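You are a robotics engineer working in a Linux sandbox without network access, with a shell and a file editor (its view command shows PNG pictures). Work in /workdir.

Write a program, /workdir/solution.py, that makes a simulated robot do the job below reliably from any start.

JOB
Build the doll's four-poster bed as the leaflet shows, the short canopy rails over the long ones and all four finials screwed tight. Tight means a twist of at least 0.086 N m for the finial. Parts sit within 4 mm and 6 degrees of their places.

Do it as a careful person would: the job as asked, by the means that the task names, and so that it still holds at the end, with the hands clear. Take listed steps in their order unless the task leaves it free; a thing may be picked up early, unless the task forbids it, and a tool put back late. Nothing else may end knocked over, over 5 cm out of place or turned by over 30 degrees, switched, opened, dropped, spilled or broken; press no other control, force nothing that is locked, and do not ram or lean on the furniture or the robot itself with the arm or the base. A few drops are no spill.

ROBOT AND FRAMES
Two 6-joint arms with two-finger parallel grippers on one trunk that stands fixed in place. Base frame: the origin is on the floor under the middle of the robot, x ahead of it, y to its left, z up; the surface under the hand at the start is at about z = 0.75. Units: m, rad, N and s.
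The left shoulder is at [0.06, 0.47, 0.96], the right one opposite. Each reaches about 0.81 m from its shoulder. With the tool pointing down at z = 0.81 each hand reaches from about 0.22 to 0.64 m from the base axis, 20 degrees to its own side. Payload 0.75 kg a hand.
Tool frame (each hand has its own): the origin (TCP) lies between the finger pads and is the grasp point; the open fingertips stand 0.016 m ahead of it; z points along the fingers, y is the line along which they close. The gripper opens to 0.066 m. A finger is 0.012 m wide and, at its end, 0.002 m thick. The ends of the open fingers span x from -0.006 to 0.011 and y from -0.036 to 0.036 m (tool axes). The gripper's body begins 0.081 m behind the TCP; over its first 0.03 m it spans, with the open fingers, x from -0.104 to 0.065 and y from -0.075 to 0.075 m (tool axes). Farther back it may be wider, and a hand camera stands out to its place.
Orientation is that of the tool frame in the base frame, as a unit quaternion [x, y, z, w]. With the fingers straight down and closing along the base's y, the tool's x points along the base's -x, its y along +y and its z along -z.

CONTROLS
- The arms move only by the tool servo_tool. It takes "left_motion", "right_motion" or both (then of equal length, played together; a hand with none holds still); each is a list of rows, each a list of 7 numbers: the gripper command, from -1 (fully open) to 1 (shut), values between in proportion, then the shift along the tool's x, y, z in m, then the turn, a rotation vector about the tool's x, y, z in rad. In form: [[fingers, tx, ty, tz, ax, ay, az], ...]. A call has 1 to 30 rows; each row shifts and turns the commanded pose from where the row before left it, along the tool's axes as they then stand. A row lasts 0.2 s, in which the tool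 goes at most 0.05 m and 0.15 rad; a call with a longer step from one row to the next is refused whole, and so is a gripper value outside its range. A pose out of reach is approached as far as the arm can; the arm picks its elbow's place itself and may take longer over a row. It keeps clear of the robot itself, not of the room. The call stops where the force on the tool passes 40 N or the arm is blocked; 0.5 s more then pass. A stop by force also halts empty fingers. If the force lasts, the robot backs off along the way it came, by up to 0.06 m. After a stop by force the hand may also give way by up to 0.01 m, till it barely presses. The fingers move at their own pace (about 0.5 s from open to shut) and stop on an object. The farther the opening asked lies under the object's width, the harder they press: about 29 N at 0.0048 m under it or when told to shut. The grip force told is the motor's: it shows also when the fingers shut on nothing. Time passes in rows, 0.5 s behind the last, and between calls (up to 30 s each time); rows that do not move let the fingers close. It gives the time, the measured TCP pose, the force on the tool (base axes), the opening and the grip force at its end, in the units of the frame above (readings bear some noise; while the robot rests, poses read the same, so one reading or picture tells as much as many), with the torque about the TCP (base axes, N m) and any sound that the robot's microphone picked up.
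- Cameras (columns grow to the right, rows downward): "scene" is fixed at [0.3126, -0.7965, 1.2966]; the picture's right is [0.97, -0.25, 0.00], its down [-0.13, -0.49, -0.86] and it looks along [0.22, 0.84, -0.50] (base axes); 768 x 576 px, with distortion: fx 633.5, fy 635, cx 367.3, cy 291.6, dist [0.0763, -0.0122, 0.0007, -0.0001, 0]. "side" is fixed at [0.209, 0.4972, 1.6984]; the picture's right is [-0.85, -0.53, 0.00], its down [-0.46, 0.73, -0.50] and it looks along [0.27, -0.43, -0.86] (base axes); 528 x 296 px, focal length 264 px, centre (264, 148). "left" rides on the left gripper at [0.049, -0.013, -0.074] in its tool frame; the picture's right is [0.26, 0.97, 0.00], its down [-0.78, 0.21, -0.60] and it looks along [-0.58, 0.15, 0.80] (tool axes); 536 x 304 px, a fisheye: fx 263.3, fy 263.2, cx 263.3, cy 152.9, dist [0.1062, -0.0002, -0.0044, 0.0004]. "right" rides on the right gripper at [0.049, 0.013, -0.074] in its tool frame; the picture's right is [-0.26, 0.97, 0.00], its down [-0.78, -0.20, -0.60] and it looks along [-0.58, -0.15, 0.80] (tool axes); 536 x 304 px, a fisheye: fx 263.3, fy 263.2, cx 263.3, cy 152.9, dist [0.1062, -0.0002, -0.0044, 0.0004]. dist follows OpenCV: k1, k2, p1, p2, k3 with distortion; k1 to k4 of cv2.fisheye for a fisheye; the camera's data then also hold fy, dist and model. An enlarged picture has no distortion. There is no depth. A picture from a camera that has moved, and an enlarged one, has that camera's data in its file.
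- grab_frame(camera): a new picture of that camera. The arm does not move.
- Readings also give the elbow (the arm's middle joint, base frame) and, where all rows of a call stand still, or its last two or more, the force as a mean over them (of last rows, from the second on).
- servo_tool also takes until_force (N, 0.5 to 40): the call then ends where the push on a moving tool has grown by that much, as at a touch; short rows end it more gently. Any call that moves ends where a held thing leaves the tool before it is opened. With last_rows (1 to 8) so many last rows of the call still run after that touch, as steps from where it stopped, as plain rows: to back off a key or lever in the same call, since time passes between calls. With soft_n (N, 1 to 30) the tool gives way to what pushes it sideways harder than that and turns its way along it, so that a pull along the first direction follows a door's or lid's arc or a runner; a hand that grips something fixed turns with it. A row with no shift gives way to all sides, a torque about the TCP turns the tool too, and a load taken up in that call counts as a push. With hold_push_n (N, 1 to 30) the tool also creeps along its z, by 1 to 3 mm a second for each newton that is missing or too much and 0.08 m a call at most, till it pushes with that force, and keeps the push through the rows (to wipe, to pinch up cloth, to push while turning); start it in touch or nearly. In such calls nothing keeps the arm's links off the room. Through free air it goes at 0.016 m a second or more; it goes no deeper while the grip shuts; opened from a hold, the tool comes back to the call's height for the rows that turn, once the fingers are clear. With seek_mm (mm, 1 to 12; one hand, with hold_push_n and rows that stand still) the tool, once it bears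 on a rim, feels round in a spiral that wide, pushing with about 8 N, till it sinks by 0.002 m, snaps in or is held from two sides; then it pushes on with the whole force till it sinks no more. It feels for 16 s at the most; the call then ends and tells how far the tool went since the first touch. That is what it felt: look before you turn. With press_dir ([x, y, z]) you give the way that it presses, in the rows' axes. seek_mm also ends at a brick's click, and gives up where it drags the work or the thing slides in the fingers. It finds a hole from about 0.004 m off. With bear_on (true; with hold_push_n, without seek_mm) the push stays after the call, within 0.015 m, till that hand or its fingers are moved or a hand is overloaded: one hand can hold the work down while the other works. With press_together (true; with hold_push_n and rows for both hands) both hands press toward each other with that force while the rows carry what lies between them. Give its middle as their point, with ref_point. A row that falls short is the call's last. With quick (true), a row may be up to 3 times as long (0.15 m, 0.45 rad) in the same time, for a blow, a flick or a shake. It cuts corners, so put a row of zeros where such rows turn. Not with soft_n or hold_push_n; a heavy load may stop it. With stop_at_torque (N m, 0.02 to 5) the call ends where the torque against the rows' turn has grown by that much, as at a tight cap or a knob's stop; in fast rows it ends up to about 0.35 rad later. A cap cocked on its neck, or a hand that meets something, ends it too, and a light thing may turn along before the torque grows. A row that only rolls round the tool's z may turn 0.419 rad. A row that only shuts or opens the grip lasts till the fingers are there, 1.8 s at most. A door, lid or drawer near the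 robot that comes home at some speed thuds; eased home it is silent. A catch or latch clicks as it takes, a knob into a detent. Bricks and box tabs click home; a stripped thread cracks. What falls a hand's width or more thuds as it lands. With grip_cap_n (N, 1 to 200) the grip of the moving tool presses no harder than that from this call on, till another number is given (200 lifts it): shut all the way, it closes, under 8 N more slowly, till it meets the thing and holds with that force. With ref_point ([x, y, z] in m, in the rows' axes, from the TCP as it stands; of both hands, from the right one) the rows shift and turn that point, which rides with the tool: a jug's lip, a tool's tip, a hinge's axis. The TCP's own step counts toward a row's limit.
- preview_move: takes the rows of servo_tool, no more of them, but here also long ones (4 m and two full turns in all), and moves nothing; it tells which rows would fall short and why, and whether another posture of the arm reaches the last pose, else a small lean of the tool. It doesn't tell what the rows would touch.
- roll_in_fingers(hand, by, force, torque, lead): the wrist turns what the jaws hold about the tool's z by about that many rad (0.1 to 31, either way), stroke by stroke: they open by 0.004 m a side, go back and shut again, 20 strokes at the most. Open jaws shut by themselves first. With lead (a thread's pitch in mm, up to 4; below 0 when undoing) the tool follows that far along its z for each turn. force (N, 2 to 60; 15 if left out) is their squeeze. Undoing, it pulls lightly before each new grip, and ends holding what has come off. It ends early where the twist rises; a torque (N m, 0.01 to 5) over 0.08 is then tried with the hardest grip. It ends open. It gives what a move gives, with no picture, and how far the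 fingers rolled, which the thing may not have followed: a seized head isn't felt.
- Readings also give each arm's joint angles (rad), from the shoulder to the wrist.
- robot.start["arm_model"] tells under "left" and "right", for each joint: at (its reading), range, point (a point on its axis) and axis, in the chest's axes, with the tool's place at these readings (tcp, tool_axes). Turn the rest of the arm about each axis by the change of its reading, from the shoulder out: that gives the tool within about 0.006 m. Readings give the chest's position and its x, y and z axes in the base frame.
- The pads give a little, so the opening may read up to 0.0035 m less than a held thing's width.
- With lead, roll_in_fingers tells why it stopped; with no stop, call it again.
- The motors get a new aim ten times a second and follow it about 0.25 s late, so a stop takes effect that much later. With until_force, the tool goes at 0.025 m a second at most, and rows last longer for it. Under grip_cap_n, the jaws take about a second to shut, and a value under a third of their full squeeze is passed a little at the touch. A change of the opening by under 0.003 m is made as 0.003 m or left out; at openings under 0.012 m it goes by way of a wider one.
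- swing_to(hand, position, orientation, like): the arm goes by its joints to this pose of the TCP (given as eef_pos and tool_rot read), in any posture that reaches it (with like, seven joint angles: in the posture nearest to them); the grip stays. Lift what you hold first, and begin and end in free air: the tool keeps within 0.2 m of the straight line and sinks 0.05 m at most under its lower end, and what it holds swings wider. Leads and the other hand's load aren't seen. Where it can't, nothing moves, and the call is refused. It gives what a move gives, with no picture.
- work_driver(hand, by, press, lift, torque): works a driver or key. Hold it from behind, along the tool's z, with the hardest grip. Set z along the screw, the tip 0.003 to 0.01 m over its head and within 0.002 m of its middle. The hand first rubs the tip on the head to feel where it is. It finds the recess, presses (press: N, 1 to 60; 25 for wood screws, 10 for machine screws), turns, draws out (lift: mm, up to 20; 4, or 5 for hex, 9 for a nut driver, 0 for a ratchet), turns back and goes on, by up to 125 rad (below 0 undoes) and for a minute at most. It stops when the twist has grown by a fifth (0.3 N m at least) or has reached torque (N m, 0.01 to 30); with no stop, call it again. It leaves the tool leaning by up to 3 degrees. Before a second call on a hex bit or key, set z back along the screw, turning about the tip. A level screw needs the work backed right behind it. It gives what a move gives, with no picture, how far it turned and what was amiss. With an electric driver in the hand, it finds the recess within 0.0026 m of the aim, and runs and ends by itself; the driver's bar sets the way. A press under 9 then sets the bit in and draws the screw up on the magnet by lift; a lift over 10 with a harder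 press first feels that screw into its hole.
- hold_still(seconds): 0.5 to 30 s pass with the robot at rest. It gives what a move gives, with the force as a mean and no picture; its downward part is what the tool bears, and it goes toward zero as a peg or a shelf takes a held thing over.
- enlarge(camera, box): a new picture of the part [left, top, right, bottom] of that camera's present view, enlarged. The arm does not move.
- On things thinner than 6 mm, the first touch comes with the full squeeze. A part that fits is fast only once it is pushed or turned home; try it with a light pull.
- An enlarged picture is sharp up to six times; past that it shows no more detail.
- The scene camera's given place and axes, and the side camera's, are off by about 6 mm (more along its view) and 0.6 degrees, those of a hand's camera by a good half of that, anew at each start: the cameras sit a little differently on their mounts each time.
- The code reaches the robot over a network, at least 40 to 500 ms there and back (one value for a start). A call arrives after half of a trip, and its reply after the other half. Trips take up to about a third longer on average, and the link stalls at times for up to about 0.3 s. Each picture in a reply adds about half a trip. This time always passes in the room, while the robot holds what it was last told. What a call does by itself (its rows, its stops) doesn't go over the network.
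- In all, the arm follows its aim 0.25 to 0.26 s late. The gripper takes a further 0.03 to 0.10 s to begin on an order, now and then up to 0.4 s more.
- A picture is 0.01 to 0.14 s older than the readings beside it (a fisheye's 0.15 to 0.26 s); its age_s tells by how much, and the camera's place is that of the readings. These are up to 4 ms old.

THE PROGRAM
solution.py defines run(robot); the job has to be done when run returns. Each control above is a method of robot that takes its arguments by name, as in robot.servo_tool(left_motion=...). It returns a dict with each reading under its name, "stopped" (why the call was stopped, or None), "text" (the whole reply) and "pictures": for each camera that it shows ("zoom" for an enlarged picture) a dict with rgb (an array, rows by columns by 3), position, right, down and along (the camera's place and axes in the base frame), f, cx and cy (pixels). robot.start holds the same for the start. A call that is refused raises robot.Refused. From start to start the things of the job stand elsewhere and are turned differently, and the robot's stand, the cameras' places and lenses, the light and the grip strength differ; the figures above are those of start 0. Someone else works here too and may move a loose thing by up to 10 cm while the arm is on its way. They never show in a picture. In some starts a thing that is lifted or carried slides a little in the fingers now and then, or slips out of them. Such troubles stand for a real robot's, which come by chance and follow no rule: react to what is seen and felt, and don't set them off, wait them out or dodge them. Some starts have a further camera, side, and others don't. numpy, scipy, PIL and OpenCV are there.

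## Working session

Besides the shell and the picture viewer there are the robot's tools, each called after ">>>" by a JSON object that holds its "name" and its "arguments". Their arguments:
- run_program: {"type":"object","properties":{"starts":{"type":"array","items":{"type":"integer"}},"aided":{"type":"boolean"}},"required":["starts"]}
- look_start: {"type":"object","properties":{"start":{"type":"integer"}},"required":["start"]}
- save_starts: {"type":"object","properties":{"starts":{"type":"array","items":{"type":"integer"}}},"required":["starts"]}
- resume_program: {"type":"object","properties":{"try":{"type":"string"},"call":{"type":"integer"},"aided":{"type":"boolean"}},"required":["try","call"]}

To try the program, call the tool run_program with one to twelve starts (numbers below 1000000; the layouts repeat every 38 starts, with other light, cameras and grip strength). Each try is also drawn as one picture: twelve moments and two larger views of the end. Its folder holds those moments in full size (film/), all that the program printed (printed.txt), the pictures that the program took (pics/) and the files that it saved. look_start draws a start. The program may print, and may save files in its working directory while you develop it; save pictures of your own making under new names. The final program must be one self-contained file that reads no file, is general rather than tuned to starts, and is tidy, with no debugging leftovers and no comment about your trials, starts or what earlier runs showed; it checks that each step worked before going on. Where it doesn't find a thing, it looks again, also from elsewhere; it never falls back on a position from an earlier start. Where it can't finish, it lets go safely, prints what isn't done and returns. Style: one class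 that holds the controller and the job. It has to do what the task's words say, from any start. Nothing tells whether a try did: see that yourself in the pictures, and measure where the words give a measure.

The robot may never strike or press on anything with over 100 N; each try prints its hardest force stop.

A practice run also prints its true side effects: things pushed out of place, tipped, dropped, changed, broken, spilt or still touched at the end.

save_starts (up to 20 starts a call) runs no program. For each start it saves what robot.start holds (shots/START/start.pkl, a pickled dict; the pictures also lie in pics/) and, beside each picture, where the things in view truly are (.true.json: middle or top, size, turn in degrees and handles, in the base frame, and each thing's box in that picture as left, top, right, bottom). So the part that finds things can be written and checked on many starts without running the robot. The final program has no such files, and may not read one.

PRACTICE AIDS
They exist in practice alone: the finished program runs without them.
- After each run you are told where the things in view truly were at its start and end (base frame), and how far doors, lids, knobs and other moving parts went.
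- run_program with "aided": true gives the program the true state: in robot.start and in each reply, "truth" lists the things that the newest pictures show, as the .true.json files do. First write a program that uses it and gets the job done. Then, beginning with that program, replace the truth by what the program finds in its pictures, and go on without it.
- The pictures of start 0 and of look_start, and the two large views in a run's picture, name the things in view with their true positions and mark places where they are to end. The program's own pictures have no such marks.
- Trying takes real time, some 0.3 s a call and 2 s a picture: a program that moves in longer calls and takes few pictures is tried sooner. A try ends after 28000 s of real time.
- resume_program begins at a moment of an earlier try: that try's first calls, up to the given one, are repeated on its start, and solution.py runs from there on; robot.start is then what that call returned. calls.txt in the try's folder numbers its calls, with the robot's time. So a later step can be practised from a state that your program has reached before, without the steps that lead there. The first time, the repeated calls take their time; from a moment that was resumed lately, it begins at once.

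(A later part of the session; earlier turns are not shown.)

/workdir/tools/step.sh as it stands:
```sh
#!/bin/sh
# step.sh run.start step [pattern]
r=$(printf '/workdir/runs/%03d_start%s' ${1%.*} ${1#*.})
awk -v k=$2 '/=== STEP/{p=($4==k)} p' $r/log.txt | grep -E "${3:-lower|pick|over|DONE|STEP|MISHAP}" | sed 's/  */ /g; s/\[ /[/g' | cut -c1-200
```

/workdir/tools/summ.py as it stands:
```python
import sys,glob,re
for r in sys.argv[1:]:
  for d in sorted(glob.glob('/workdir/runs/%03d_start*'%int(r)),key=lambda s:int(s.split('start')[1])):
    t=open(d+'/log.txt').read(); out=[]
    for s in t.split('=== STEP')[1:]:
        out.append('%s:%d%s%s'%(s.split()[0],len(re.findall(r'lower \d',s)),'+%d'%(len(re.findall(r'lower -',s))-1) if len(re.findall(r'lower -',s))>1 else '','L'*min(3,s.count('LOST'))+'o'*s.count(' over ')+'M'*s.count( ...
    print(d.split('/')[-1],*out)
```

>>> {"name": "run_program", "arguments": {"starts": [2,3,5,8,9,13,16,17], "aided": true}}

```text
start 2: the program ran to its end; ended at 2661 s after 1103 calls; force stops 0; side effects: none; picture: runs/022_start2/film.png
truly, at the start (base frame, m): doll bed frame middle [0.519, -0.052, 0.78], turned -85.0 degrees; bed slat middle [0.321, 0.245, 0.771], turned -90.0 degrees; bed slat middle [0.379, 0.245, 0.771], turned -90.0 degrees; bed slat middle [0.437, 0.245, 0.771], turned -90.0 degrees; bed slat middle [0.495, 0.245, 0.771], turned -90.0 degrees; doll bed headboard middle [0.45, -0.31, 0.811], turned -90.0 degrees; doll bed footboard middle [0.45, -0.4, 0.793], turned -90.0 degrees; bedpost middle [0.585, -0.271, 0.853], turned -90.0 degrees; bedpost middle [0.585, -0.327, 0.853], turned -90.0 degrees; bedpost middle [0.585, -0.383, 0.853], turned -90.0 degrees; bedpost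 middle [0.585, -0.439, 0.853], turned -90.0 degrees; long canopy rail middle [0.32, -0.047, 0.77], turned -93.0 degrees; short canopy rail middle [0.551, 0.245, 0.77], turned -90.0 degrees; long canopy rail middle [0.372, -0.05, 0.77], turned -93.0 degrees; short canopy rail middle [0.605, 0.245, 0.77], turned -90.0 degrees; finial middle [0.291, -0.241, 0.76], turned -108.0 degrees
truly, at the end (base frame, m): doll bed frame middle [0.515, -0.043, 0.78], turned -83.0 degrees; bed slat middle [0.504, 0.043, 0.805], turned -173.0 degrees; bed slat middle [0.512, -0.015, 0.805], turned -173.0 degrees; bed slat middle [0.526, -0.13, 0.805], turned -173.0 degrees; bed slat middle [0.518, -0.072, 0.805], turned -173.0 degrees; doll bed headboard middle [0.498, 0.091, 0.845], turned 97.0 degrees; doll bed footboard middle [0.531, -0.177, 0.827], turned -83.0 degrees; bedpost middle [0.611, -0.167, 0.887], turned -85.0 degrees; bedpost middle [0.452, -0.187, 0.887], turned 5.0 degrees; bedpost middle [0.419, 0.081, 0.887], turned -176.0 degrees; bedpost middle [0.577, 0.1, 0.887], turned 3.0 degrees; long canopy rail middle [0.593, -0.033, 0.962], turned -83.0 degrees; short canopy rail middle [0.531, -0.177, 0.97], turned -173.0 degrees; long canopy rail middle [0.435, -0.053, 0.962], turned -83.0 degrees; short canopy rail middle [0.498, 0.091, 0.97], turned 7.0 degrees; finial middle [0.452, -0.187, 0.987], turned -125.0 degrees

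start 3: the program ran to its end; ended at 2408 s after 1073 calls; force stops 0; side effects: none; picture: runs/022_start3/film.png
truly, at the start (base frame, m): doll bed frame middle [0.514, -0.069, 0.78], turned -88.0 degrees; bed slat middle [0.319, 0.235, 0.771], turned -87.0 degrees; bed slat middle [0.376, 0.238, 0.771], turned -87.0 degrees; bed slat middle [0.434, 0.242, 0.771], turned -87.0 degrees; bed slat middle [0.492, 0.245, 0.771], turned -87.0 degrees; doll bed headboard middle [0.45, -0.31, 0.811], turned -90.0 degrees; doll bed footboard middle [0.45, -0.4, 0.793], turned -90.0 degrees; bedpost middle [0.585, -0.271, 0.853], turned -90.0 degrees; bedpost middle [0.585, -0.327, 0.853], turned -90.0 degrees; bedpost middle [0.585, -0.383, 0.853], turned -90.0 degrees; bedpost middle [0.585, -0.439, 0.853], turned -90.0 degrees; long canopy rail middle [0.31, -0.054, 0.77], turned -95.0 degrees; short canopy rail middle [0.548, 0.249, 0.77], turned -87.0 degrees; long canopy rail middle [0.361, -0.059, 0.77], turned -95.0 degrees; short canopy rail middle [0.602, 0.252, 0.77], turned -87.0 degrees; finial middle [0.307, -0.25, 0.768], turned 55.0 degrees
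truly, at the end (base frame, m): doll bed frame middle [0.52, -0.077, 0.78], turned -94.0 degrees; bed slat middle [0.526, 0.009, 0.805], turned 176.0 degrees; bed slat middle [0.522, -0.049, 0.805], turned 176.0 degrees; bed slat middle [0.518, -0.106, 0.805], turned 176.0 degrees; bed slat middle [0.514, -0.164, 0.805], turned 176.0 degrees; doll bed headboard middle [0.529, 0.057, 0.845], turned 86.0 degrees; doll bed footboard middle [0.511, -0.212, 0.827], turned -94.0 degrees; bedpost middle [0.431, -0.206, 0.887], turned -96.0 degrees; bedpost middle [0.59, -0.218, 0.887], turned 173.0 degrees; bedpost middle [0.449, 0.063, 0.887], turned 173.0 degrees; bedpost middle [0.609, 0.052, 0.887], turned -97.0 degrees; long canopy rail middle [0.599, -0.082, 0.962], turned -94.0 degrees; short canopy rail middle [0.511, -0.212, 0.97], turned 176.0 degrees; long canopy rail middle [0.44, -0.072, 0.962], turned -94.0 degrees; short canopy rail middle [0.528, 0.057, 0.97], turned -4.0 degrees; finial middle [0.609, 0.052, 0.987], turned -154.0 degrees
  #651 STOPPED stopped in row 6 (right hand): the held thing left the tool; the commanded pose is now the measured one
Setback while trying to fit a finial: the right arm fell short: stopped in row 6 (right hand): the held thing left the tool; the commanded pose is now the measured one

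start 5: the program ran to its end; ended at 2684 s after 1221 calls; force stops 0; side effects: none; picture: runs/022_start5/film.png
truly, at the start (base frame, m): doll bed frame middle [0.516, 0.106, 0.78], turned -84.0 degrees; bed slat middle [0.325, 0.406, 0.771], turned -93.0 degrees; bed slat middle [0.383, 0.403, 0.771], turned -93.0 degrees; bed slat middle [0.441, 0.4, 0.771], turned -93.0 degrees; bed slat middle [0.499, 0.397, 0.771], turned -93.0 degrees; doll bed headboard middle [0.45, -0.16, 0.811], turned -90.0 degrees; doll bed footboard middle [0.45, -0.25, 0.793], turned -90.0 degrees; bedpost middle [0.585, -0.121, 0.853], turned -90.0 degrees; bedpost middle [0.585, -0.177, 0.853], turned -90.0 degrees; bedpost middle [0.585, -0.233, 0.853], turned -90.0 degrees; bedpost middle [0.585, -0.289, 0.853], turned -90.0 degrees; long canopy rail middle [0.314, 0.094, 0.77], turned -89.0 degrees; short canopy rail middle [0.555, 0.394, 0.77], turned -93.0 degrees; long canopy rail middle [0.366, 0.094, 0.77], turned -89.0 degrees; short canopy rail middle [0.609, 0.391, 0.77], turned -93.0 degrees; finial middle [0.335, -0.121, 0.771], turned -90.0 degrees
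truly, at the end (base frame, m): doll bed frame middle [0.522, 0.102, 0.78], turned -86.0 degrees; bed slat middle [0.524, 0.073, 0.805], turned -176.0 degrees; bed slat middle [0.52, 0.131, 0.805], turned 4.0 degrees; bed slat middle [0.517, 0.189, 0.805], turned 4.0 degrees; bed slat middle [0.528, 0.015, 0.805], turned 4.0 degrees; doll bed headboard middle [0.513, 0.237, 0.845], turned 94.0 degrees; doll bed footboard middle [0.531, -0.032, 0.827], turned 94.0 degrees; bedpost middle [0.451, -0.038, 0.887], turned -89.0 degrees; bedpost middle [0.611, -0.027, 0.887], turned -179.0 degrees; bedpost middle [0.433, 0.232, 0.887], turned 1.0 degrees; bedpost middle [0.593, 0.242, 0.887], turned 0.0 degrees; long canopy rail middle [0.601, 0.108, 0.962], turned -86.0 degrees; short canopy rail middle [0.514, 0.236, 0.97], turned 4.0 degrees; long canopy rail middle [0.442, 0.096, 0.962], turned -86.0 degrees; short canopy rail middle [0.531, -0.033, 0.97], turned -177.0 degrees; finial middle [0.593, 0.242, 0.987], turned -57.0 degrees
Setback while trying to fit a slat: the left arm finds no clear way

start 8: the program did not end by itself; ended at 392 s after 180 calls; force stops 0; side effects: dollbed slat3 is still touched; picture: runs/022_start8/film.png
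truly, at the start (base frame, m): doll bed frame middle [0.525, 0.116, 0.78], turned -90.0 degrees; bed slat middle [0.323, 0.42, 0.771], turned -94.0 degrees; bed slat middle [0.381, 0.417, 0.771], turned -94.0 degrees; bed slat middle [0.439, 0.413, 0.771], turned -94.0 degrees; bed slat middle [0.497, 0.409, 0.771], turned -94.0 degrees; doll bed headboard middle [0.45, -0.16, 0.811], turned -90.0 degrees; doll bed footboard middle [0.45, -0.25, 0.793], turned -90.0 degrees; bedpost middle [0.585, -0.121, 0.853], turned -90.0 degrees; bedpost middle [0.585, -0.177, 0.853], turned -90.0 degrees; bedpost middle [0.585, -0.233, 0.853], turned -90.0 degrees; bedpost middle [0.585, -0.289, 0.853], turned -90.0 degrees; long canopy rail middle [0.311, 0.1, 0.77], turned -92.0 degrees; short canopy rail middle [0.553, 0.406, 0.77], turned -94.0 degrees; long canopy rail middle [0.363, 0.097, 0.77], turned -92.0 degrees; short canopy rail middle [0.607, 0.402, 0.77], turned -94.0 degrees; finial middle [0.422, -0.059, 0.76], turned 98.0 degrees
truly, at the end (base frame, m): doll bed frame middle [0.526, 0.115, 0.78], turned -90.0 degrees; bed slat middle [0.323, 0.42, 0.771], turned -94.0 degrees; bed slat middle [0.526, 0.201, 0.805], turned 0.0 degrees; bed slat middle [0.526, 0.144, 0.805], turned 0.0 degrees; bed slat middle [0.527, 0.086, 0.805], turned 0.0 degrees; doll bed headboard middle [0.45, -0.16, 0.811], turned -90.0 degrees; doll bed footboard middle [0.45, -0.25, 0.793], turned -90.0 degrees; bedpost middle [0.585, -0.121, 0.853], turned -90.0 degrees; bedpost middle [0.585, -0.177, 0.853], turned -90.0 degrees; bedpost middle [0.585, -0.233, 0.853], turned -90.0 degrees; bedpost middle [0.585, -0.289, 0.853], turned -90.0 degrees; long canopy rail middle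 [0.311, 0.1, 0.77], turned -92.0 degrees; short canopy rail middle [0.553, 0.406, 0.77], turned -94.0 degrees; long canopy rail middle [0.363, 0.097, 0.77], turned -92.0 degrees; short canopy rail middle [0.607, 0.402, 0.77], turned -94.0 degrees; finial middle [0.422, -0.059, 0.76], turned 98.0 degrees

start 9: the program did not end by itself; ended at 497 s after 202 calls; force stops 0; side effects: none; picture: runs/022_start9/film.png
truly, at the start (base frame, m): doll bed frame middle [0.476, 0.005, 0.78], turned 81.0 degrees; bed slat middle [0.271, 0.295, 0.771], turned -90.0 degrees; bed slat middle [0.329, 0.295, 0.771], turned -90.0 degrees; bed slat middle [0.387, 0.295, 0.771], turned -90.0 degrees; bed slat middle [0.445, 0.295, 0.771], turned -90.0 degrees; doll bed headboard middle [0.406, -0.261, 0.811], turned -88.0 degrees; doll bed footboard middle [0.409, -0.351, 0.793], turned -88.0 degrees; bedpost middle [0.539, -0.218, 0.853], turned -88.0 degrees; bedpost middle [0.541, -0.274, 0.853], turned -88.0 degrees; bedpost middle [0.543, -0.33, 0.853], turned -88.0 degrees; bedpost middle [0.545, -0.386, 0.853], turned -88.0 degrees; long canopy rail middle [0.267, 0.0, 0.77], turned -90.0 degrees; short canopy rail middle [0.501, 0.295, 0.77], turned -90.0 degrees; long canopy rail middle [0.319, 0.0, 0.77], turned -90.0 degrees; short canopy rail middle [0.555, 0.295, 0.77], turned -90.0 degrees; finial middle [0.311, -0.17, 0.76], turned 83.0 degrees
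truly, at the end (base frame, m): doll bed frame middle [0.478, 0.003, 0.78], turned 81.0 degrees; bed slat middle [0.474, -0.025, 0.805], turned 171.0 degrees; bed slat middle [0.482, 0.032, 0.805], turned -9.0 degrees; bed slat middle [0.491, 0.089, 0.805], turned -9.0 degrees; bed slat middle [0.445, 0.295, 0.771], turned -90.0 degrees; doll bed headboard middle [0.406, -0.261, 0.811], turned -88.0 degrees; doll bed footboard middle [0.409, -0.351, 0.793], turned -88.0 degrees; bedpost middle [0.539, -0.218, 0.853], turned -88.0 degrees; bedpost middle [0.541, -0.274, 0.853], turned -88.0 degrees; bedpost middle [0.543, -0.33, 0.853], turned -88.0 degrees; bedpost middle [0.545, -0.386, 0.853], turned -88.0 degrees; long canopy rail middle [0.267, 0.0, 0.77], turned -90.0 degrees; short canopy rail middle [0.501, 0.295, 0.77], turned -90.0 degrees; long canopy rail middle [0.319, 0.0, 0.77], turned -90.0 degrees; short canopy rail middle [0.555, 0.295, 0.77], turned -90.0 degrees; finial middle [0.311, -0.17, 0.76], turned 83.0 degrees

start 13: the program ran to its end; ended at 2671 s after 1303 calls; force stops 0; side effects: none; picture: runs/022_start13/film.png
truly, at the start (base frame, m): doll bed frame middle [0.531, 0.072, 0.78], turned -83.0 degrees; bed slat middle [0.322, 0.365, 0.771], turned -87.0 degrees; bed slat middle [0.38, 0.368, 0.771], turned -87.0 degrees; bed slat middle [0.438, 0.371, 0.771], turned -87.0 degrees; bed slat middle [0.496, 0.374, 0.771], turned -87.0 degrees; doll bed headboard middle [0.45, -0.21, 0.811], turned -90.0 degrees; doll bed footboard middle [0.45, -0.3, 0.793], turned -90.0 degrees; bedpost middle [0.585, -0.171, 0.853], turned -90.0 degrees; bedpost middle [0.585, -0.227, 0.853], turned -90.0 degrees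; bedpost middle [0.585, -0.283, 0.853], turned -90.0 degrees; bedpost middle [0.585, -0.339, 0.853], turned -90.0 degrees; long canopy rail middle [0.312, 0.047, 0.77], turned -84.0 degrees; short canopy rail middle [0.552, 0.377, 0.77], turned -87.0 degrees; long canopy rail middle [0.364, 0.052, 0.77], turned -84.0 degrees; short canopy rail middle [0.606, 0.38, 0.77], turned -87.0 degrees; finial middle [0.366, -0.168, 0.768], turned 12.0 degrees
truly, at the end (base frame, m): doll bed frame middle [0.521, -0.004, 0.78], turned -123.0 degrees; bed slat middle [0.506, -0.029, 0.805], turned 147.0 degrees; bed slat middle [0.537, 0.02, 0.805], turned -33.0 degrees; bed slat middle [0.568, 0.07, 0.805], turned -33.0 degrees; bed slat middle [0.474, -0.077, 0.805], turned -33.0 degrees; doll bed headboard middle [0.594, 0.11, 0.845], turned 57.0 degrees; doll bed footboard middle [0.448, -0.118, 0.827], turned -123.0 degrees; bedpost middle [0.516, -0.161, 0.887], turned -126.0 degrees; bedpost middle [0.381, -0.074, 0.887], turned -125.0 degrees; bedpost middle [0.527, 0.153, 0.887], turned -124.0 degrees; bedpost middle [0.662, 0.067, 0.887], turned -36.0 degrees; long canopy rail middle [0.589, -0.046, 0.962], turned -123.0 degrees; short canopy rail middle [0.595, 0.11, 0.97], turned -33.0 degrees; long canopy rail middle [0.454, 0.04, 0.962], turned -122.0 degrees; short canopy rail middle [0.449, -0.117, 0.97], turned 147.0 degrees; finial middle [0.381, -0.074, 0.987], turned 170.0 degrees
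Setback while trying to tighten a finial: the frame is not where it should be
Setback while trying to fit a slat: no grip brings the slat to its place
Setback while trying to fit a slat: no grip brings the slat to its place
Setback while trying to fit a slat: no grip brings the slat to its place
Setback while trying to fit a slat: no grip brings the slat to its place
Setback while trying to fit a slat: no grip brings the slat to its place
Setback while trying to fit a slat: no grip brings the slat to its place
Setback while trying to fit a slat: no grip brings the slat to its place
Not done: fit a slat; fit a long rail; tighten a finial; check the finished bed

start 16: the program ran to its end; ended at 1238 s after 632 calls; force stops 0; side effects: none; picture: runs/022_start16/film.png
truly, at the start (base frame, m): doll bed frame middle [0.52, -0.091, 0.78], turned -91.0 degrees; bed slat middle [0.329, 0.196, 0.771], turned -91.0 degrees; bed slat middle [0.387, 0.194, 0.771], turned -91.0 degrees; bed slat middle [0.445, 0.193, 0.771], turned -91.0 degrees; bed slat middle [0.503, 0.192, 0.771], turned -91.0 degrees; doll bed headboard middle [0.45, -0.36, 0.811], turned -90.0 degrees; doll bed footboard middle [0.45, -0.45, 0.793], turned -90.0 degrees; bedpost middle [0.585, -0.321, 0.853], turned -90.0 degrees; bedpost middle [0.585, -0.377, 0.853], turned -90.0 degrees; bedpost middle [0.585, -0.433, 0.853], turned -90.0 degrees; bedpost middle [0.585, -0.489, 0.853], turned -90.0 degrees; long canopy rail middle [0.307, -0.103, 0.77], turned -88.0 degrees; short canopy rail middle [0.559, 0.191, 0.77], turned -91.0 degrees; long canopy rail middle [0.359, -0.101, 0.77], turned -88.0 degrees; short canopy rail middle [0.613, 0.19, 0.77], turned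 -91.0 degrees; finial middle [0.411, -0.274, 0.76], turned -102.0 degrees
truly, at the end (base frame, m): doll bed frame middle [0.517, -0.097, 0.78], turned -90.0 degrees; bed slat middle [0.303, 0.101, 0.763], turned 24.0 degrees; bed slat middle [0.518, -0.01, 0.805], turned 180.0 degrees; bed slat middle [0.517, -0.125, 0.805], turned 180.0 degrees; bed slat middle [0.518, -0.067, 0.805], turned 180.0 degrees; doll bed headboard middle [0.45, -0.36, 0.811], turned -90.0 degrees; doll bed footboard middle [0.45, -0.45, 0.793], turned -90.0 degrees; bedpost middle [0.585, -0.321, 0.853], turned -90.0 degrees; bedpost middle [0.585, -0.377, 0.853], turned -90.0 degrees; bedpost middle [0.585, -0.433, 0.853], turned -90.0 degrees; bedpost middle [0.585, -0.489, 0.853], turned -90.0 degrees; long canopy rail middle [0.307, -0.103, 0.77], turned -88.0 degrees; short canopy rail middle [0.559, 0.191, 0.77], turned -91.0 degrees; long canopy rail middle [0.359, -0.101, 0.77], turned -88.0 degrees; short canopy rail middle [0.613, 0.19, 0.77], turned -91.0 degrees; finial middle [0.411, -0.274, 0.76], turned -102.0 degrees
  #103 STOPPED stopped in row 8 (left hand): the held thing left the tool; the commanded pose is now the measured one
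Setback while trying to fit a slat: the left arm fell short: stopped in row 8 (left hand): the held thing left the tool; the commanded pose is now the measured one
Setback while trying to fit a slat: the fingers did not get hold of the slat
Setback while trying to fit a slat: the fingers did not get hold of the slat
Setback while trying to fit a slat: the fingers did not get hold of the slat
Setback while trying to fit a slat: the fingers did not get hold of the slat
Setback while trying to fit a slat: the fingers did not get hold of the slat
Setback while trying to fit a slat: the slat does not go into its place
Not done: fit a slat; fit a headboard; fit a footboard; fit a post; fit a post; fit a post; fit a post; fit a long rail; fit a long rail; fit a short rail; fit a short rail; fit a finial; fit a finial; fit a finial; fit a finial; tighten a finial; tighten a finial; tighten a finial; tighten a finial; check the finished bed

start 17: the program ran to its end; ended at 3022 s after 1248 calls; force stops 1, the hardest at 44 N; side effects: dollbed post0 on the floor; dollbed post2 on the floor; dollbed finial2 on the floor; dollbed post3 on the floor; dollbed finial3 on the floor; dollbed long0 on the floor; picture: runs/022_start17/film.png
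truly, at the start (base frame, m): doll bed frame middle [0.574, -0.003, 0.78], turned -88.0 degrees; bed slat middle [0.38, 0.29, 0.771], turned -91.0 degrees; bed slat middle [0.438, 0.289, 0.771], turned -91.0 degrees; bed slat middle [0.496, 0.288, 0.771], turned -91.0 degrees; bed slat middle [0.554, 0.287, 0.771], turned -91.0 degrees; doll bed headboard middle [0.5, -0.26, 0.811], turned -90.0 degrees; doll bed footboard middle [0.5, -0.35, 0.793], turned -90.0 degrees; bedpost middle [0.635, -0.221, 0.853], turned -90.0 degrees; bedpost middle [0.635, -0.277, 0.853], turned -90.0 degrees; bedpost middle [0.635, -0.333, 0.853], turned -90.0 degrees; bedpost middle [0.635, -0.389, 0.853], turned -90.0 degrees; long canopy rail middle [0.354, 0.003, 0.77], turned -90.0 degrees; short canopy rail middle [0.61, 0.286, 0.77], turned -91.0 degrees; long canopy rail middle [0.406, 0.003, 0.77], turned -90.0 degrees; short canopy rail middle [0.663, 0.285, 0.77], turned -91.0 degrees; finial middle [0.397, -0.236, 0.768], turned -45.0 degrees
truly, at the end (base frame, m): doll bed frame middle [0.449, -0.115, 0.784], turned -53.0 degrees; bed slat middle [0.401, -0.051, 0.811], turned -143.0 degrees; bed slat middle [0.46, -0.157, 0.755], turned -125.0 degrees; bed slat middle [0.466, -0.137, 0.81], turned 37.0 degrees; bed slat middle [0.505, -0.187, 0.817], turned -139.0 degrees; doll bed headboard middle [0.366, -0.005, 0.846], turned 127.0 degrees; doll bed footboard middle [0.605, -0.287, 0.78], turned 7.0 degrees; bedpost middle [0.313, -0.568, 0.01], turned 170.0 degrees; bedpost middle [0.621, -0.348, 0.785], turned -169.0 degrees; bedpost middle [0.116, -0.592, 0.01], turned 148.0 degrees; bedpost middle [-0.031, -0.497, 0.027], turned 129.0 degrees; long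 canopy rail middle [0.135, -0.513, 0.027], turned -33.0 degrees; short canopy rail middle [0.095, -0.476, 0.016], turned 148.0 degrees; long canopy rail middle [0.033, -0.475, 0.009], turned 157.0 degrees; short canopy rail middle [-0.021, -0.844, 0.004], turned 72.0 degrees; finial middle [0.368, -0.409, 1.242], turned -129.0 degrees
  #216 STOPPED stopped in row 4 (left hand): the held thing left the tool; the commanded pose is now the measured one
Setback while trying to fit a slat: the left arm fell short: stopped in row 4 (left hand): the held thing left the tool; the commanded pose is now the measured one
Setback while trying to fit a headboard: the frame is not where it should be
Setback while trying to fit a headboard: the frame is not where it should be
  #616 STOPPED stopped in row 8 (right hand): the held thing left the tool; the commanded pose is now the measured one
Setback while trying to fit a long rail: the right arm fell short: stopped in row 8 (right hand): the held thing left the tool; the commanded pose is now the measured one
Setback while trying to fit a finial: the frame is not where it should be
Setback while trying to find a frame: a frame is not to be seen
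Setback while trying to find a frame: a frame is not to be seen
Setback while trying to find a frame: a frame is not to be seen
Setback while trying to find a frame: a frame is not to be seen
Setback while trying to find a frame: a frame is not to be seen
Setback while trying to find a frame: a frame is not to be seen
Setback while trying to find a frame: a frame is not to be seen
  #1246 STOPPED stopped in row 15 (right hand): the force on the tool passed its limit at 44 N (the readings are from after the stop); the commanded pose is now the measured one
Setback while trying to let go: the right arm fell short: stopped in row 15 (right hand): the force on the tool passed its limit at 44 N (the readings are from after the stop); the commanded pose is now the measured one
Not done: find a frame; find a long rail; find a long rail; find a slat; find a slat; find a slat; find a slat; find a short rail; find a short rail; find a headboard; find a footboard; find a post; find a post; find a post; find a post; find a finial; find a finial; find a finial; fit a finial; fit a finial; tighten a finial; tighten a finial; tighten a finial; tighten a finial; check the finished bed
```

```bash
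cd /workdir; dmesg 2>/dev/null | tail -5; python3 tools/summ.py 22; tail -3 runs/022_start8/printed.txt runs/022_start9/printed.txt;  tail -n 2 runs/022_start[89]/log.txt; grep -h "cpu [0-9]*\." runs/022_*/log.txt
```

```text
022_start2 fi:0 fi26:0 0:1 1:1 2:1o 3:2o 4:3o 5:8 6:1o 7:4 8:4 9:3 10:1o 11:1 12:1L 13:1o 14:0+1 15:0+1 16:0+1 17:0+1 ti26:0 ti27:0L ti28:0 ti29:0 ch:0
022_start3 fi:0 fi26:0LL 0:1 1:2 2:2o 3:1o 4:1o 5:2 6:1 7:1 8:2 9:2 10:1 11:2 12:1 13:1o 14:0+1 15:0M re:0 fi29:0 15:0+1 16:0+1 17:0+1 ti26:0 ti27:0L ti28:0 ti29:0 ch:0LL
022_start5 fi:0 fi26:0 0:1 1:1 2:1 3:2 4:6o 5:1 6:1o 7:3o 8:3 9:1 10:1 11:1 12:1 13:1o 14:0+1LLL 15:0+1 16:0+1 17:0+1 ti26:0 ti27:0 ti28:0 ti29:0 ch:0 1:0M re:0L ch:0L 1:2 ch:0L
022_start8 fi:0 fi26:0 0:1 1:1 2:2
022_start9 fi:0 fi26:0LLL 0:1 1:1 2:1 3:0
022_start13 fi:0 fi26:0 0:1 1:1 2:3 3:1 4:7o 5:2 6:3o 7:1 8:1 9:2 10:1+1 11:1 12:1 13:4o 14:0+1 15:0+1 16:0+1L 17:0+1 ti26:0 ti27:0 ti28:0 ti29:0LLLM re:0LLL 3:0M re:0LL 3:0M re:0 3:0M re:0L 3:0M re:0LL 3:0M re:0 3:0M re:0L 3:0M wi:0 wi:0 ta:0
022_start16 fi:0 fi26:0 0:0M re:0 fi14:0LL 0:1 1:1o 2:2o 3:0M re:0L 3:0M re:0L 3:0M re:0 3:0M re:0L 3:0M re:0LLL fi14:0 3:20oM wi:0 wi:0 le:0 ta:0
022_start17 fi:0 fi26:0LLL 0:1 1:1 2:1o 3:0oM re:0 fi17:0 3:1o 4:0LoM re:0 4:0LM re:0LL 4:1 5:2 6:1o 7:1 8:2 9:2 10:2o 11:0M re:0 fi12:0L 11:1 12:1 13:1o 14:0+1 15:0+1 16:0+4LLLM re:0LLL fi8:0M re:0LLL fi8:0M re:0 fi8:0M re:0 fi8:0M re:0 fi8:0M re:0 fi8:0M re:0 fi8:0M wi:0 wi:0 le:0LM ta:0
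==> runs/022_start8/log.txt <==
#175    trk slat 17 q0.91 r172:129/0.89 r173:123/0.82 l174:114/0.98 l175:78/1.00 h1 [-0.   0.  -0.3  2.9 -0.4  0.3]
#175 lower 1 [-1.2 -1.7  6.9 -0.6 -1.7  6.5] -> [0.4 0.3 2.8 0.4 0.3 3.2] sd [1.1 1.3 1.3] aside [-0.  -0.7 -0.   0.2 -0.7 -0. ]

==> runs/022_start9/log.txt <==
#202 DONE [ -0.4  -0.2   0.1 -10.7   1.7   2.1]
#202 === STEP 3 task05 fit a slat cpu 34 09:14:58
#1303 cpu 229.33401316299998
#632 cpu 78.77470996299999
#1248 cpu 584.025153868
#1103 cpu 155.78518256700002
#1073 cpu 144.604400724
#1221 cpu 174.760920345tail: option used in invalid context -- 3
```

View /workdir/runs/022_start2/film.png

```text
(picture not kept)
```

```bash
cd /workdir && for k in ti26 ti27 ti28 ti29; do tools/step.sh 22.2 $k "stroke|STEP|MISH"; done | sed 's/ bed / /; s/stroke //' | cut -c1-150
```

```text
#813 === STEP ti26 task20 tighten a finial cpu 127 09:37:02
#824 r 9 t45 N25 0.15/-0.02/18.8 0.19/-0.06/18.8 0.16/-0.03/18.8 0.02/-0.07/18.8 [135.5 80.3 229.7] [536.2 -49.6]
#827 r 17 t45 N6 0.14/-0.09/20.5 [135.2 80.5 229.4] [536.1 -49.5]
#830 r 17 t45 N6 0.13/-0.04/19.8 [135.5 80.5 229. ] [535.9 -49.4]
#833 r 17 t45 N6 0.16/0.01/20.5 [135.3 80.5 228.7] [535.9 -49.2]
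#836 r 17 t45 N6 0.18/-0.00/20.1 [135.1 80.5 228.3] [536. -49.3]
#839 r 17 t45 N6 0.18/-0.01/20.1 [135. 80.5 228. ] [536.3 -49.2]
#842 r 17 t45 N6 0.11/-0.10/20.5 [135. 80.4 227.6] [536.1 -49.1]
#845 r 17 t45 N6 0.14/-0.03/19.8 [135. 80.4 227.3] [536. -49.1]
#848 r 17 t45 N6 0.12/-0.03/20.1 [135. 80.4 227. ] [536.1 -49.1]
#851 r 17 t45 N6 0.13/-0.04/20.5 [135. 80.4 226.7] [536. -49.3]
#854 r 17 t45 N6 0.18/0.04/19.8 [134.9 80.4 226.4] [536. -49.2]
#857 r 17 t45 N6 0.13/-0.05/20.5 [134.9 80.4 226. ] [536.2 -49.1]
#860 r 17 t45 N6 0.18/0.03/20.1 [135. 80.3 225.7] [536.1 -49.1]
#863 r 17 t45 N6 0.11/-0.08/19.8 [134.7 80.4 225.4] [535.9 -49.2]
#866 r 17 t45 N6 0.16/0.03/20.5 [134.8 80.3 225.1] [535.9 -49.1]
#869 r 17 t45 N6 0.13/-0.03/19.8 [134.8 80.3 224.7] [536.1 -49.1]
#872 r 17 t45 N6 0.12/-0.06/20.1 [134.9 80.3 224.4] [536.1 -49.2]
#875 r 17 t45 N6 0.15/0.01/20.5 [134.7 80.4 224.1] [536. -49.3]
#878 r 16 t45 N6 0.21/-0.01/20.5 [135.1 80.3 223.9] [536.1 -49.3]
#881 r 9 t45 N25 0.38/0.06/19.1 [135.2 80.3 224. ] [536. -49.5]
#885 r 9 t45 N25 0.32/0.05/19.1 0.38/0.11/19.8 [135.3 80.2 224. ] [536. -49.3]
#886 === STEP ti27 task21 tighten a finial cpu 135 09:46:57
#895 r 9 t0 N25 0.01/0.02/20.1 0.05/0.06/20.1 -0.01/0.00/20.1 0.03/0.03/20.1 [133.9 -79.9 229.9] yaw -175 [536.6 -49.1]
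#900 r 45 t0 N6 0.05/0.05/19.8 [133.8 -79.7 229. ] yaw -145 [536.5 -49.1]
#905 r 45 t0 N6 0.05/0.06/19.8 [134. -79.7 228.1] yaw -112 [536.5 -49.7]
#910 r 45 t0 N6 0.03/0.03/20.5 [133.7 -79.6 227.2] yaw -81 [536.5 -49.5]
#915 r 45 t0 N6 0.05/0.04/20.1 [134.2 -79.7 226.3] yaw -52 [536.4 -49.6]
#920 r 45 t0 N6 0.00/-0.01/19.8 [133.9 -79.6 225.4] yaw -20 [536.6 -49.8]
#925 r 45 t0 N6 0.08/0.06/20.5 [133.8 -79.6 224.4] yaw 13 [536.9 -49.9]
#930 r 30 t0 N6 0.09/0.10/20.5 [134.4 -79.7 224. ] yaw -116 [536.6 -49.8]
#933 r 9 t0 N25 0.19/0.18/19.8 [134.4 -79.7 224. ] yaw -123 [536.3 -49.7]
#938 r 9 t0 N25 0.14/0.15/20.1 0.09/0.09/19.5 0.19/0.19/19.5 [134.5 -79.7 224. ] yaw -129 [536.6 -49.6]
#939 === STEP ti28 task22 tighten a finial cpu 141 09:52:38
#950 l 9 t15 N25 0.13/0.06/20.1 0.13/0.03/20.1 0.10/0.00/20.1 0.07/-0.00/20.1 [-134.7 -80. 229.7] [536.1 -48.6]
#953 l 26 t15 N6 0.03/-0.04/19.8 [-134.9 -79.7 229.3] [536. -48.3]
#956 l 26 t15 N6 0.05/-0.02/19.8 [-135.1 -80.2 228.7] [536.2 -48.2]
#959 l 26 t15 N6 0.03/-0.05/20.1 [-135.9 -79.8 228.2] [536. -48.]
#962 l 26 t15 N6 0.05/-0.01/20.1 [-136.1 -79.6 227.7] [535.6 -47.8]
#965 l 26 t15 N6 0.04/-0.04/20.5 [-136.2 -79.8 227.1] [535.3 -47.7]
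#968 l 26 t15 N6 0.13/0.07/20.5 [-136. -79.5 226.6] [535.2 -47.3]
#971 l 26 t15 N6 0.08/0.01/20.5 [-136. -79.6 226. ] [535.2 -47.5]
#974 l 26 t15 N6 0.09/0.03/20.1 [-135.9 -79.3 225.5] [535.5 -47.4]
#977 l 26 t15 N6 0.12/0.06/19.8 [-136. -79.1 224.9] [535.9 -47.4]
#980 l 26 t15 N6 0.09/0.02/19.8 [-135. -79.6 224.3] [535.3 -46.4]
#983 l 24 t15 N6 0.11/0.05/20.1 [-135.7 -79.6 224. ] [535.5 -46.9]
#989 l 9 t15 N25 0.12/0.01/19.1 0.11/-0.01/19.1 0.15/0.01/19.1 0.12/0.02/19.1 [-135.6 -79.7 224. ] [535.4 -47.1]
#994 l 9 t15 N25 0.17/0.08/19.8 0.27/0.13/19.1 0.38/0.29/19.5 [-135.3 -79.8 223.9] [535.4 -47. ]
#999 l 9 t15 N25 0.30/0.19/20.1 0.14/0.05/19.5 0.38/0.29/18.8 [-135.1 -79.8 224. ] [535.1 -46.6]
#1000 === STEP ti29 task23 tighten a finial cpu 148 09:59:55
#1009 l 9 t45 N25 0.17/0.01/19.8 0.12/0.01/19.8 0.06/-0.04/19.8 0.10/-0.09/19.8 [-135.7 79.3 230. ] [535.5 -46.9]
#1012 l 14 t45 N6 0.07/-0.06/20.5 [-135.6 79.4 229.7] [535.1 -46.6]
#1015 l 14 t45 N6 0.14/-0.08/19.8 [-135.5 79.4 229.6] [534.8 -46.2]
#1018 l 14 t45 N6 0.18/-0.04/19.5 [-135.1 79.5 229.3] [534. -45.7]
#1021 l 14 t45 N6 0.18/-0.03/19.8 [-135.5 79.4 229.1] [533.4 -45.2]
#1024 l 14 t45 N6 0.15/-0.06/20.1 [-135.4 79.7 228.9] [532.9 -44.8]
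#1027 l 14 t45 N6 0.15/-0.02/20.5 [-135. 79.8 228.6] [532.5 -44.4]
#1030 l 14 t45 N6 0.13/-0.06/20.5 [-135.5 79.6 228.3] [532.3 -44.5]
#1033 l 14 t45 N6 0.16/-0.05/20.5 [-135.5 79.5 228. ] [532.2 -44.4]
#1036 l 14 t45 N6 0.19/-0.01/20.1 [-135.4 79.9 227.8] [532. -44.]
#1039 l 14 t45 N6 0.18/-0.04/19.8 [-135.6 79.9 227.5] [531.7 -43.9]
#1042 l 14 t45 N6 0.16/-0.06/19.8 [-135.6 80.1 227.3] [531.6 -43.9]
#1045 l 14 t45 N6 0.15/-0.06/20.5 [-135.6 80. 227. ] [531.4 -43.9]
#1048 l 14 t45 N6 0.14/-0.07/20.5 [-135.7 80. 226.6] [531.3 -43.9]
#1051 l 14 t45 N6 0.23/-0.00/20.5 [-135.6 79.8 226.3] [531.3 -43.8]
#1054 l 14 t45 N6 0.18/-0.08/20.5 [-135.7 79.7 226. ] [531. -43.8]
#1057 l 14 t45 N6 0.12/-0.04/20.1 [-135.1 80.1 225.8] [530.9 -43.5]
#1060 l 14 t45 N6 0.17/-0.05/19.8 [-135.5 79.8 225.5] [530.9 -43.4]
#1063 l 14 t45 N6 0.19/-0.02/19.8 [-135.5 79.6 225.3] [530.6 -43.1]
#1066 l 14 t45 N6 0.23/-0.05/20.5 [-135.4 79.5 225. ] [530.6 -43.1]
#1069 l 14 t45 N6 0.15/-0.07/20.5 [-135.5 79.4 224.8] [530.6 -43.1]
#1072 l 14 t45 N6 0.19/-0.02/20.5 [-135.4 79.4 224.6] [530.4 -42.9]
#1075 l 14 t45 N6 0.20/0.02/20.5 [-134.5 79.8 224.4] [529.9 -42.5]
#1078 l 14 t45 N6 0.22/0.01/20.5 [-134.6 80.1 224.2] [529.6 -41.9]
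#1081 l 14 t45 N6 0.19/-0.01/20.8 [-134.6 80.4 224.1] [529.4 -41.7]
#1084 l 14 t45 N6 0.22/0.03/20.8 [-134.7 80.5 224.1] [529.2 -41.6]
#1087 l 14 t45 N6 0.19/-0.01/20.8 [-134.7 80.6 224.1] [529.3 -41.7]
#1090 l 13 t45 N6 0.23/0.03/20.8 [-134.7 80.5 224.1] [529.2 -41.5]
#1094 l 9 t45 N25 0.25/0.04/19.8 0.33/0.01/19.1 [-134.6 80.5 224.1] [529. -41.1]
#1098 l 9 t45 N25 0.25/0.03/20.1 0.34/0.05/19.1 [-134.6 80.5 224.1] [529.5 -40.2]
```

```bash
cd /workdir && for s in 13 3 5; do echo S$s; for k in ti26 ti27 ti28 ti29; do tools/step.sh 22.$s $k "stroke|MISH" | sed 's/ bed / /; s/stroke //; s#/[12][0-9]\.[0-9]##g; s/0\.\([0-9][0-9]\)/\1/g; s/\[[-0-9.]* [-0-9.]* \(2[0-9.]*\)\]/\1/' | awk '/N6/{l=$0; n++; if(n==3) print; next} {if(l) print l; l=""; print}' ; done; done | cut -c1-150
```

```text
S13
#846 l 9 t0 N25 04/03 03/04 03/02 04/04 230.1 [529.8 73.3]
#861 l 45 t0 N6 08/08 227.4 [529.5 73. ]
#884 l 11 t0 N6 05/05 [-135. -79.9 224. ] [529.4 72.6]
#887 l 9 t0 N25 23/22 [-135.1 -79.9 224. ] [529.3 72. ]
#893 l 9 t0 N25 20/20 18/19 09/09 21/21 [-135.1 -79.9 224. ] [530.5 72.2]
#896 l 9 t0 N25 25/24 [-135.1 -80. 224. ] [530.9 72.4]
#902 l 9 t0 N25 19/19 18/19 07/06 19/18 [-135.2 -80.1 224. ] [531.5 71.8]
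#905 l 9 t0 N25 31/31 [-135. -80.1 224. ] [531.8 72.4]
#908 l 9 t0 N25 27/26 [-134.9 -80. 224. ] [532.4 72.9]
#918 l 9 t45 N25 20/02 25/03 17/02 10/-02 229.7 [533.4 72.8]
#927 l 19 t45 N6 10/04 228.7 [534.3 72.2]
#972 l 17 t45 N6 26/03 [-134.4 79.9 224. ] [534.4 72.5]
#978 l 9 t45 N25 25/04 36/10 34/03 15/-02 224.1 [534.3 72.9]
#984 l 9 t45 N25 31/09 35/10 32/10 11/-08 224.1 [533.3 73.2]
#990 l 9 t45 N25 27/06 23/01 31/05 13/00 224.1 [535.5 73.5]
#996 l 9 t45 N25 28/04 30/06 34/09 10/-02 224.1 [534.8 73.6]
#1002 l 9 t45 N25 34/07 31/04 30/09 26/07 224.1 [534.8 73.6]
#1008 l 9 t45 N25 36/07 36/11 27/02 10/-05 224.1 [535.9 73.7]
#1014 l 9 t45 N25 22/04 33/13 34/14 08/-02 [-135. 79.9 224. ] [533. 76.]
#1019 l 9 t45 N25 25/04 26/04 36/11 223.9 [530.3 76.9]
#1025 l 9 t45 N25 35/12 30/06 24/04 26/-02 [-134.2 79.5 224. ] [529.6 77.5]
#1031 l 9 t45 N25 27/02 38/12 18/-01 30/04 [-134.2 79.4 224. ] [529.9 76.8]
#1042 r 9 t25 N25 12/-02 11/04 05/-03 04/03 229.7 yaw 157 [528.6 76.4]
#1051 r 20 t25 N6 13/03 228.7 yaw 92 [527.8 76.1]
#1093 r 15 t25 N6 12/02 224.1 yaw -150 [528.1 76.6]
#1096 r 9 t25 N25 31/15 224.1 yaw -152 [528.5 77.5]
#1099 r 9 t25 N25 32/17 224.1 yaw -152 [529.4 79.1]
#1109 r 9 t55 N25 18/04 06/-07 07/-06 18/-06 229.9 [529.2 78.6]
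#1118 r 11 t55 N6 09/-06 229.2 [529.3 78.4]
#1205 r 10 t55 N6 21/-00 223.9 [529.3 71.7]
#1211 r 9 t55 N25 35/06 11/-03 18/-02 38/09 224.1 [527.8 70.8]
#1217 r 9 t55 N25 30/05 02/-10 17/-01 32/-04 [135.9 80.2 224. ] [523.7 67.1]
#1220 r 9 t55 N25 29/-01 [135.9 80.3 224. ] [521.2 59.4]
#1223 r 9 t55 N25 23/-02 224.1 [523.1 50.2]
#1226 r 9 t55 N25 30/04 224.1 [530.8 39.4]
#1229 r 9 t55 N25 19/-07 224.1 [531.7 27.6]
#1232 r 9 t55 N25 10/-12 224.1 [532.1 17.1]
#1235 r 9 t55 N25 09/-17 223.9 [525.9 7.7]
#1238 r 9 t55 N25 22/-08 224.5 [525.1 7.2]
#1238 MISHAP RuntimeError('the frame is not where it should be') tighten/stroke/stroke/sight
S3
#761 r 9 t0 N25 01/02 05/06 05/05 05/04 229.8 [512.1 -64.9]
#776 r 45 t0 N6 04/04 227.1 [511.8 -64.7]
#794 r 27 t0 N6 06/04 [134.9 -79.8 224. ] [511.5 -64.9]
#797 r 9 t0 N25 19/20 [134.9 -79.7 224. ] [511.6 -64.8]
#801 r 9 t0 N25 18/20 25/23 [134.8 -79.7 224. ] [511.5 -65.1]
#813 l 9 t45 N25 14/-01 12/01 09/-03 12/-05 [-135.3 79.2 230. ] yaw 169 [511.8 -65.1]
#822 l 12 t45 N6 22/-02 229.4 yaw -72 [511.8 -65.3]
#912 l 12 t45 N6 17/-00 224.1 yaw -137 [511.7 -65.6]
#918 l 9 t45 N25 27/05 19/-03 25/05 25/05 224.1 yaw -150 [512.1 -65.7]
#921 l 9 t45 N25 37/06 224.1 yaw -150 [511.8 -65.9]
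#924 l 9 t45 N25 36/08 224.2 yaw -150 [512. -65.8]
#935 r 9 t35 N25 17/02 13/00 10/-01 00/-04 229.9 [512.9 -65.6]
#944 r 18 t35 N6 15/-04 [135.2 78.6 229. ] [512.3 -65.8]
#995 r 16 t35 N6 24/06 224.1 [508.7 -68.9]
#998 r 9 t35 N25 44/21 224.2 [508.2 -69.7]
#1001 r 9 t35 N25 39/19 224.2 [508. -69.9]
#1012 l 9 t25 N25 14/00 17/04 11/-01 10/00 229.9 [507.5 -69.8]
#1021 l 23 t25 N6 17/04 228.6 [508.4 -70. ]
#1057 l 10 t25 N6 08/-02 [-134.2 -79.9 224. ] [511.4 -72.6]
#1062 l 9 t25 N25 31/11 20/06 32/14 224.1 [514.3 -73.2]
#1065 l 9 t25 N25 42/25 224.1 [517.2 -74. ]
S5
#775 r 9 t35 N25 16/07 14/01 10/02 09/-01 229.5 [526.6 93.4]
#784 r 20 t35 N6 18/05 228.6 [526.3 93.7]
#829 r 19 t35 N6 20/08 224.1 [524.8 93. ]
#835 r 9 t35 N25 22/05 27/04 26/08 09/01 224.1 [525.4 93.2]
#840 r 9 t35 N25 24/08 26/07 29/11 224.1 [525.1 93.1]
#846 r 9 t35 N25 18/03 20/01 20/03 13/-02 [134.7 -79.7 224. ] [525.6 93.1]
#851 r 9 t35 N25 29/14 14/-02 30/12 224.1 [525.8 93.9]
#856 r 9 t35 N25 30/12 12/-02 28/08 224.1 [526. 94.6]
#867 l 9 t0 N25 05/05 04/04 05/05 04/04 229.8 [525.3 96.4]
#882 l 45 t0 N6 03/03 227.2 [525.2 96.5]
#902 l 30 t0 N6 08/08 [-134.6 -80.5 224. ] [525.9 96.3]
#908 l 9 t0 N25 22/22 19/19 11/11 13/13 [-134.7 -80.5 224. ] [525.8 96. ]
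#914 l 9 t0 N25 22/22 20/20 14/14 16/16 [-134.7 -80.4 224. ] [526.1 96.2]
#918 l 9 t0 N25 20/20 22/22 [-134.6 -80.4 224. ] [526.2 96.2]
#924 l 9 t0 N25 18/18 17/17 12/12 04/04 [-134.7 -80.4 224. ] [526.3 96.7]
#930 l 9 t0 N25 17/17 21/21 13/13 09/09 [-134.5 -80.4 224. ] [526.5 96.4]
#936 l 9 t0 N25 17/17 18/18 12/12 05/05 [-134.6 -80.3 224. ] [526.3 96.4]
#942 l 9 t0 N25 14/14 19/19 11/11 08/08 [-134.5 -80.3 224. ] [526.2 96.6]
#946 l 9 t0 N25 12/12 22/22 [-134.6 -80.3 224. ] [526.3 96.5]
#952 l 9 t0 N25 11/11 19/19 14/14 06/06 [-134.6 -80.2 224. ] [526.5 96.5]
#958 l 9 t0 N25 11/11 21/21 17/17 -02/-02 [-134.6 -80.2 224. ] [526.7 96.3]
#969 r 9 t55 N25 15/-07 05/-10 08/-04 13/-12 229.6 [526.6 95.8]
#978 r 10 t55 N6 12/-07 229.2 [527. 96.4]
#1071 r 10 t55 N6 19/01 224.2 [530.4 91. ]
#1077 r 9 t55 N25 30/05 08/-08 19/01 31/03 224.1 [529.3 90. ]
#1080 r 9 t55 N25 33/04 224.1 [529.6 88.9]
#1091 l 9 t35 N25 17/-02 15/-02 13/-09 15/02 229.8 yaw -101 [529.2 88.6]
#1100 l 21 t35 N6 20/05 228.6 yaw 173 [529.7 88.4]
#1136 l 12 t35 N6 12/04 [-134.3 78.3 224. ] yaw -39 [529.5 89.9]
#1140 l 9 t35 N25 18/-03 35/06 223.9 yaw -49 [530.4 88.8]
#1145 l 9 t35 N25 24/03 29/10 33/13 [-134.1 78.5 224. ] yaw -57 [532.2 89.9]
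```

```bash
cd /workdir && grep -n "stop_at_torque" dev/*.py | cut -c1-220; grep -h -i "torque" runs/0*/printed.txt runs/0*/log.txt | cut -c1-220 | head -20; tools/step.sh 22.13 ti29 "stroke|MISH|trk|LOST|TEXT" | tail -42 | cut -c1-140
```

```text
left_ft_torque: [0.04, -0.01, 0.03]
right_ft_torque: [0.01, 0.0, -0.01]
{'stopped': None, 'clock': 0.0, 'left_eef_pos': [0.3168, 0.1585, 1.0331], 'left_tool_rot': [0.0, 1.0, 0.004, -0.005], 'left_contact_force': [0.6, -0.7, -0.2], 'left_ft_torque': [0.04, -0.01, 0.03], 'left_opening': 0.0659
left_ft_torque: [0.26, 0.2, 0.0]
right_ft_torque: [0.22, 0.02, 0.03]
['stopped', 'text', 'clock', 'left_eef_pos', 'left_tool_rot', 'left_contact_force', 'left_ft_torque', 'left_opening', 'left_grip_force', 'left_joint angles', 'left_elbow', 'right_eef_pos', 'right_tool_rot', 'right_contac
left_ft_torque: [0.19, 0.29, 0.03]
right_ft_torque: [0.21, -0.02, 0.03]
left_ft_torque: [0.16, 0.02, 0.29]
right_ft_torque: [0.18, -0.02, 0.01]
#1220 trk long rail 12 q0.90 r1220:92/0.90 h1 [0. -0. 0. -0. 0. 0.]
#1220 trk short rail 19 q0.95 r1220:144/0.95 h1 [-0. 0. 0. 0.1 -0. 0. ]
#1220 trk post 22 q0.92 r1220:52/0.92 h1 [-0. 0. -0. -0. -0.1 -0. ]
#1220 trk finial 29 q0.97 r1220:53/0.97 h1 [-0. 0. -0. -0.8 0.3 0. ]
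#1220 stroke r 9 t55 N25 0.29/-0.01/16.6 [135.9 80.3 224. ] bed [521.2 59.4]
#1223 trk frame 8 q0.81 r1223:135/0.81 h3 [8.7 1.8 -0. -0. 0. -61.7] 0.12 0.78 0.81
#1223 trk long rail 12 q0.91 r1223:96/0.91 h1 [0. -0. 0. 0. 0. 0.]
#1223 trk short rail 19 q0.93 r1223:148/0.93 h1 [-0. 0. 0. 0. -0. 0.]
#1223 trk post 22 q0.94 r1223:52/0.94 h1 [0. -0. -0. 0.1 -0. -0. ]
#1223 trk finial 29 q0.95 r1223:53/0.95 h1 [-0.1 -0. 0.1 -0.4 0.1 0. ]
#1223 stroke r 9 t55 N25 0.23/-0.02/16.2 [135.8 80.2 224.1] bed [523.1 50.2]
#1226 trk frame 8 q0.74 r1226:140/0.74 h3 [9.7 8.2 -0. -0. 0. -107.8] 0.10 0.10 0.74
#1226 trk long rail 12 q0.89 r1226:91/0.89 h1 [0. -0. 0. -0. -0. -0.]
#1226 trk short rail 19 q0.89 r1226:147/0.89 h1 [-0. 0. 0. 0. -0. 0.]
#1226 trk post 22 q0.91 r1226:47/0.91 h1 [-0. 0. -0. -0.1 -0.2 -0. ]
#1226 trk finial 29 q0.93 r1226:54/0.93 h1 [0.1 0. 0.1 0.3 -0.1 0. ]
#1226 stroke r 9 t55 N25 0.30/0.04/15.8 [135.9 80.3 224.1] bed [530.8 39.4]
#1229 trk frame 8 q0.72 r1229:135/0.72 h3 [10.5 2.8 -0. -0. 0. -96. ] 0.13 0.13 0.72
#1229 trk long rail 12 q0.91 r1229:91/0.91 h1 [0. -0. 0. -0.1 -0. -0. ]
#1229 trk short rail 19 q0.94 r1229:134/0.94 h1 [-0. 0. 0. 0.1 -0. 0. ]
#1229 trk post 22 q0.86 r1229:47/0.86 h1 [-0. 0. -0. -0. -0.1 -0. ]
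#1229 trk finial 29 q0.93 r1229:55/0.93 h1 [0.1 -0. 0.1 0.2 0.1 0. ]
#1229 stroke r 9 t55 N25 0.19/-0.07/14.6 [136. 80.2 224.1] bed [531.7 27.6]
#1232 trk frame 8 q0.72 r1232:146/0.72 h3 [9.4 3.3 -0. -0. 0. -113.3] 0.09 0.09 0.72
#1232 trk long rail 12 q0.89 r1232:91/0.89 h1 [0. -0. 0. -0.1 -0. -0.1]
#1232 trk short rail 19 q0.91 r1232:126/0.91 h1 [-0. 0. 0. 0.1 -0. 0.1]
#1232 trk post 22 q0.90 r1232:42/0.90 h1 [-0. 0. -0. -0.1 -0.2 -0. ]
#1232 trk finial 29 q0.94 r1232:53/0.94 h1 [-0. 0. 0. -0.3 0.3 0. ]
#1232 stroke r 9 t55 N25 0.10/-0.12/14.4 [136. 80.3 224.1] bed [532.1 17.1]
#1235 trk frame 8 q0.74 r1235:116/0.74 h3 [10.9 -2.3 -0. -0. 0. -86. ] 0.10 0.10 0.74
#1235 trk long rail 12 q0.90 r1235:93/0.90 h1 [0. -0. 0. -0.1 -0. -0.1]
#1235 trk short rail 19 q0.89 r1235:118/0.89 h1 [-0. 0. 0. 0.2 -0. 0.1]
#1235 trk post 22 q0.86 r1235:40/0.86 h1 [-0. 0. -0. -0.1 -0.2 -0. ]
#1235 trk finial 29 q0.93 r1235:48/0.93 h1 [-0. 0.1 -0.1 -1.4 0.6 0. ]
#1235 stroke r 9 t55 N25 0.09/-0.17/14.4 [136. 80.3 223.9] bed [525.9 7.7]
#1238 LOST frame 8 q0.10 r1238:113/0.10 h3 [-0. 0. 0. 0. 0. 0.] 0.10 0.49 0.65
#1238 LOST long rail 12 q0.12 r1238:92/0.12 h3 [0. 0. 0. 0. 0. 0.] 0.12 0.12 0.60
#1238 LOST short rail 19 q0.09 r1238:146/0.09 h3 [0. 0. 0. 0. 0. 0.] 0.09 0.09 0.67
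#1238 LOST post 22 q0.14 r1238:74/0.14 h3 [-0. 0. 0. 0. 0. 0.] 0.14 0.14 0.14
#1238 trk finial 29 q0.96 r1238:50/0.96 h3 [16.2 -12.2 0.5 0.7 1. -0. ] 0.04 0.04 0.96
#1238 stroke r 9 t55 N25 0.22/-0.08/14.4 [152.1 68.2 224.5] bed [525.1 7.2]
#1238 MISHAP RuntimeError('the frame is not where it should be') tighten/stroke/stroke/sight
```

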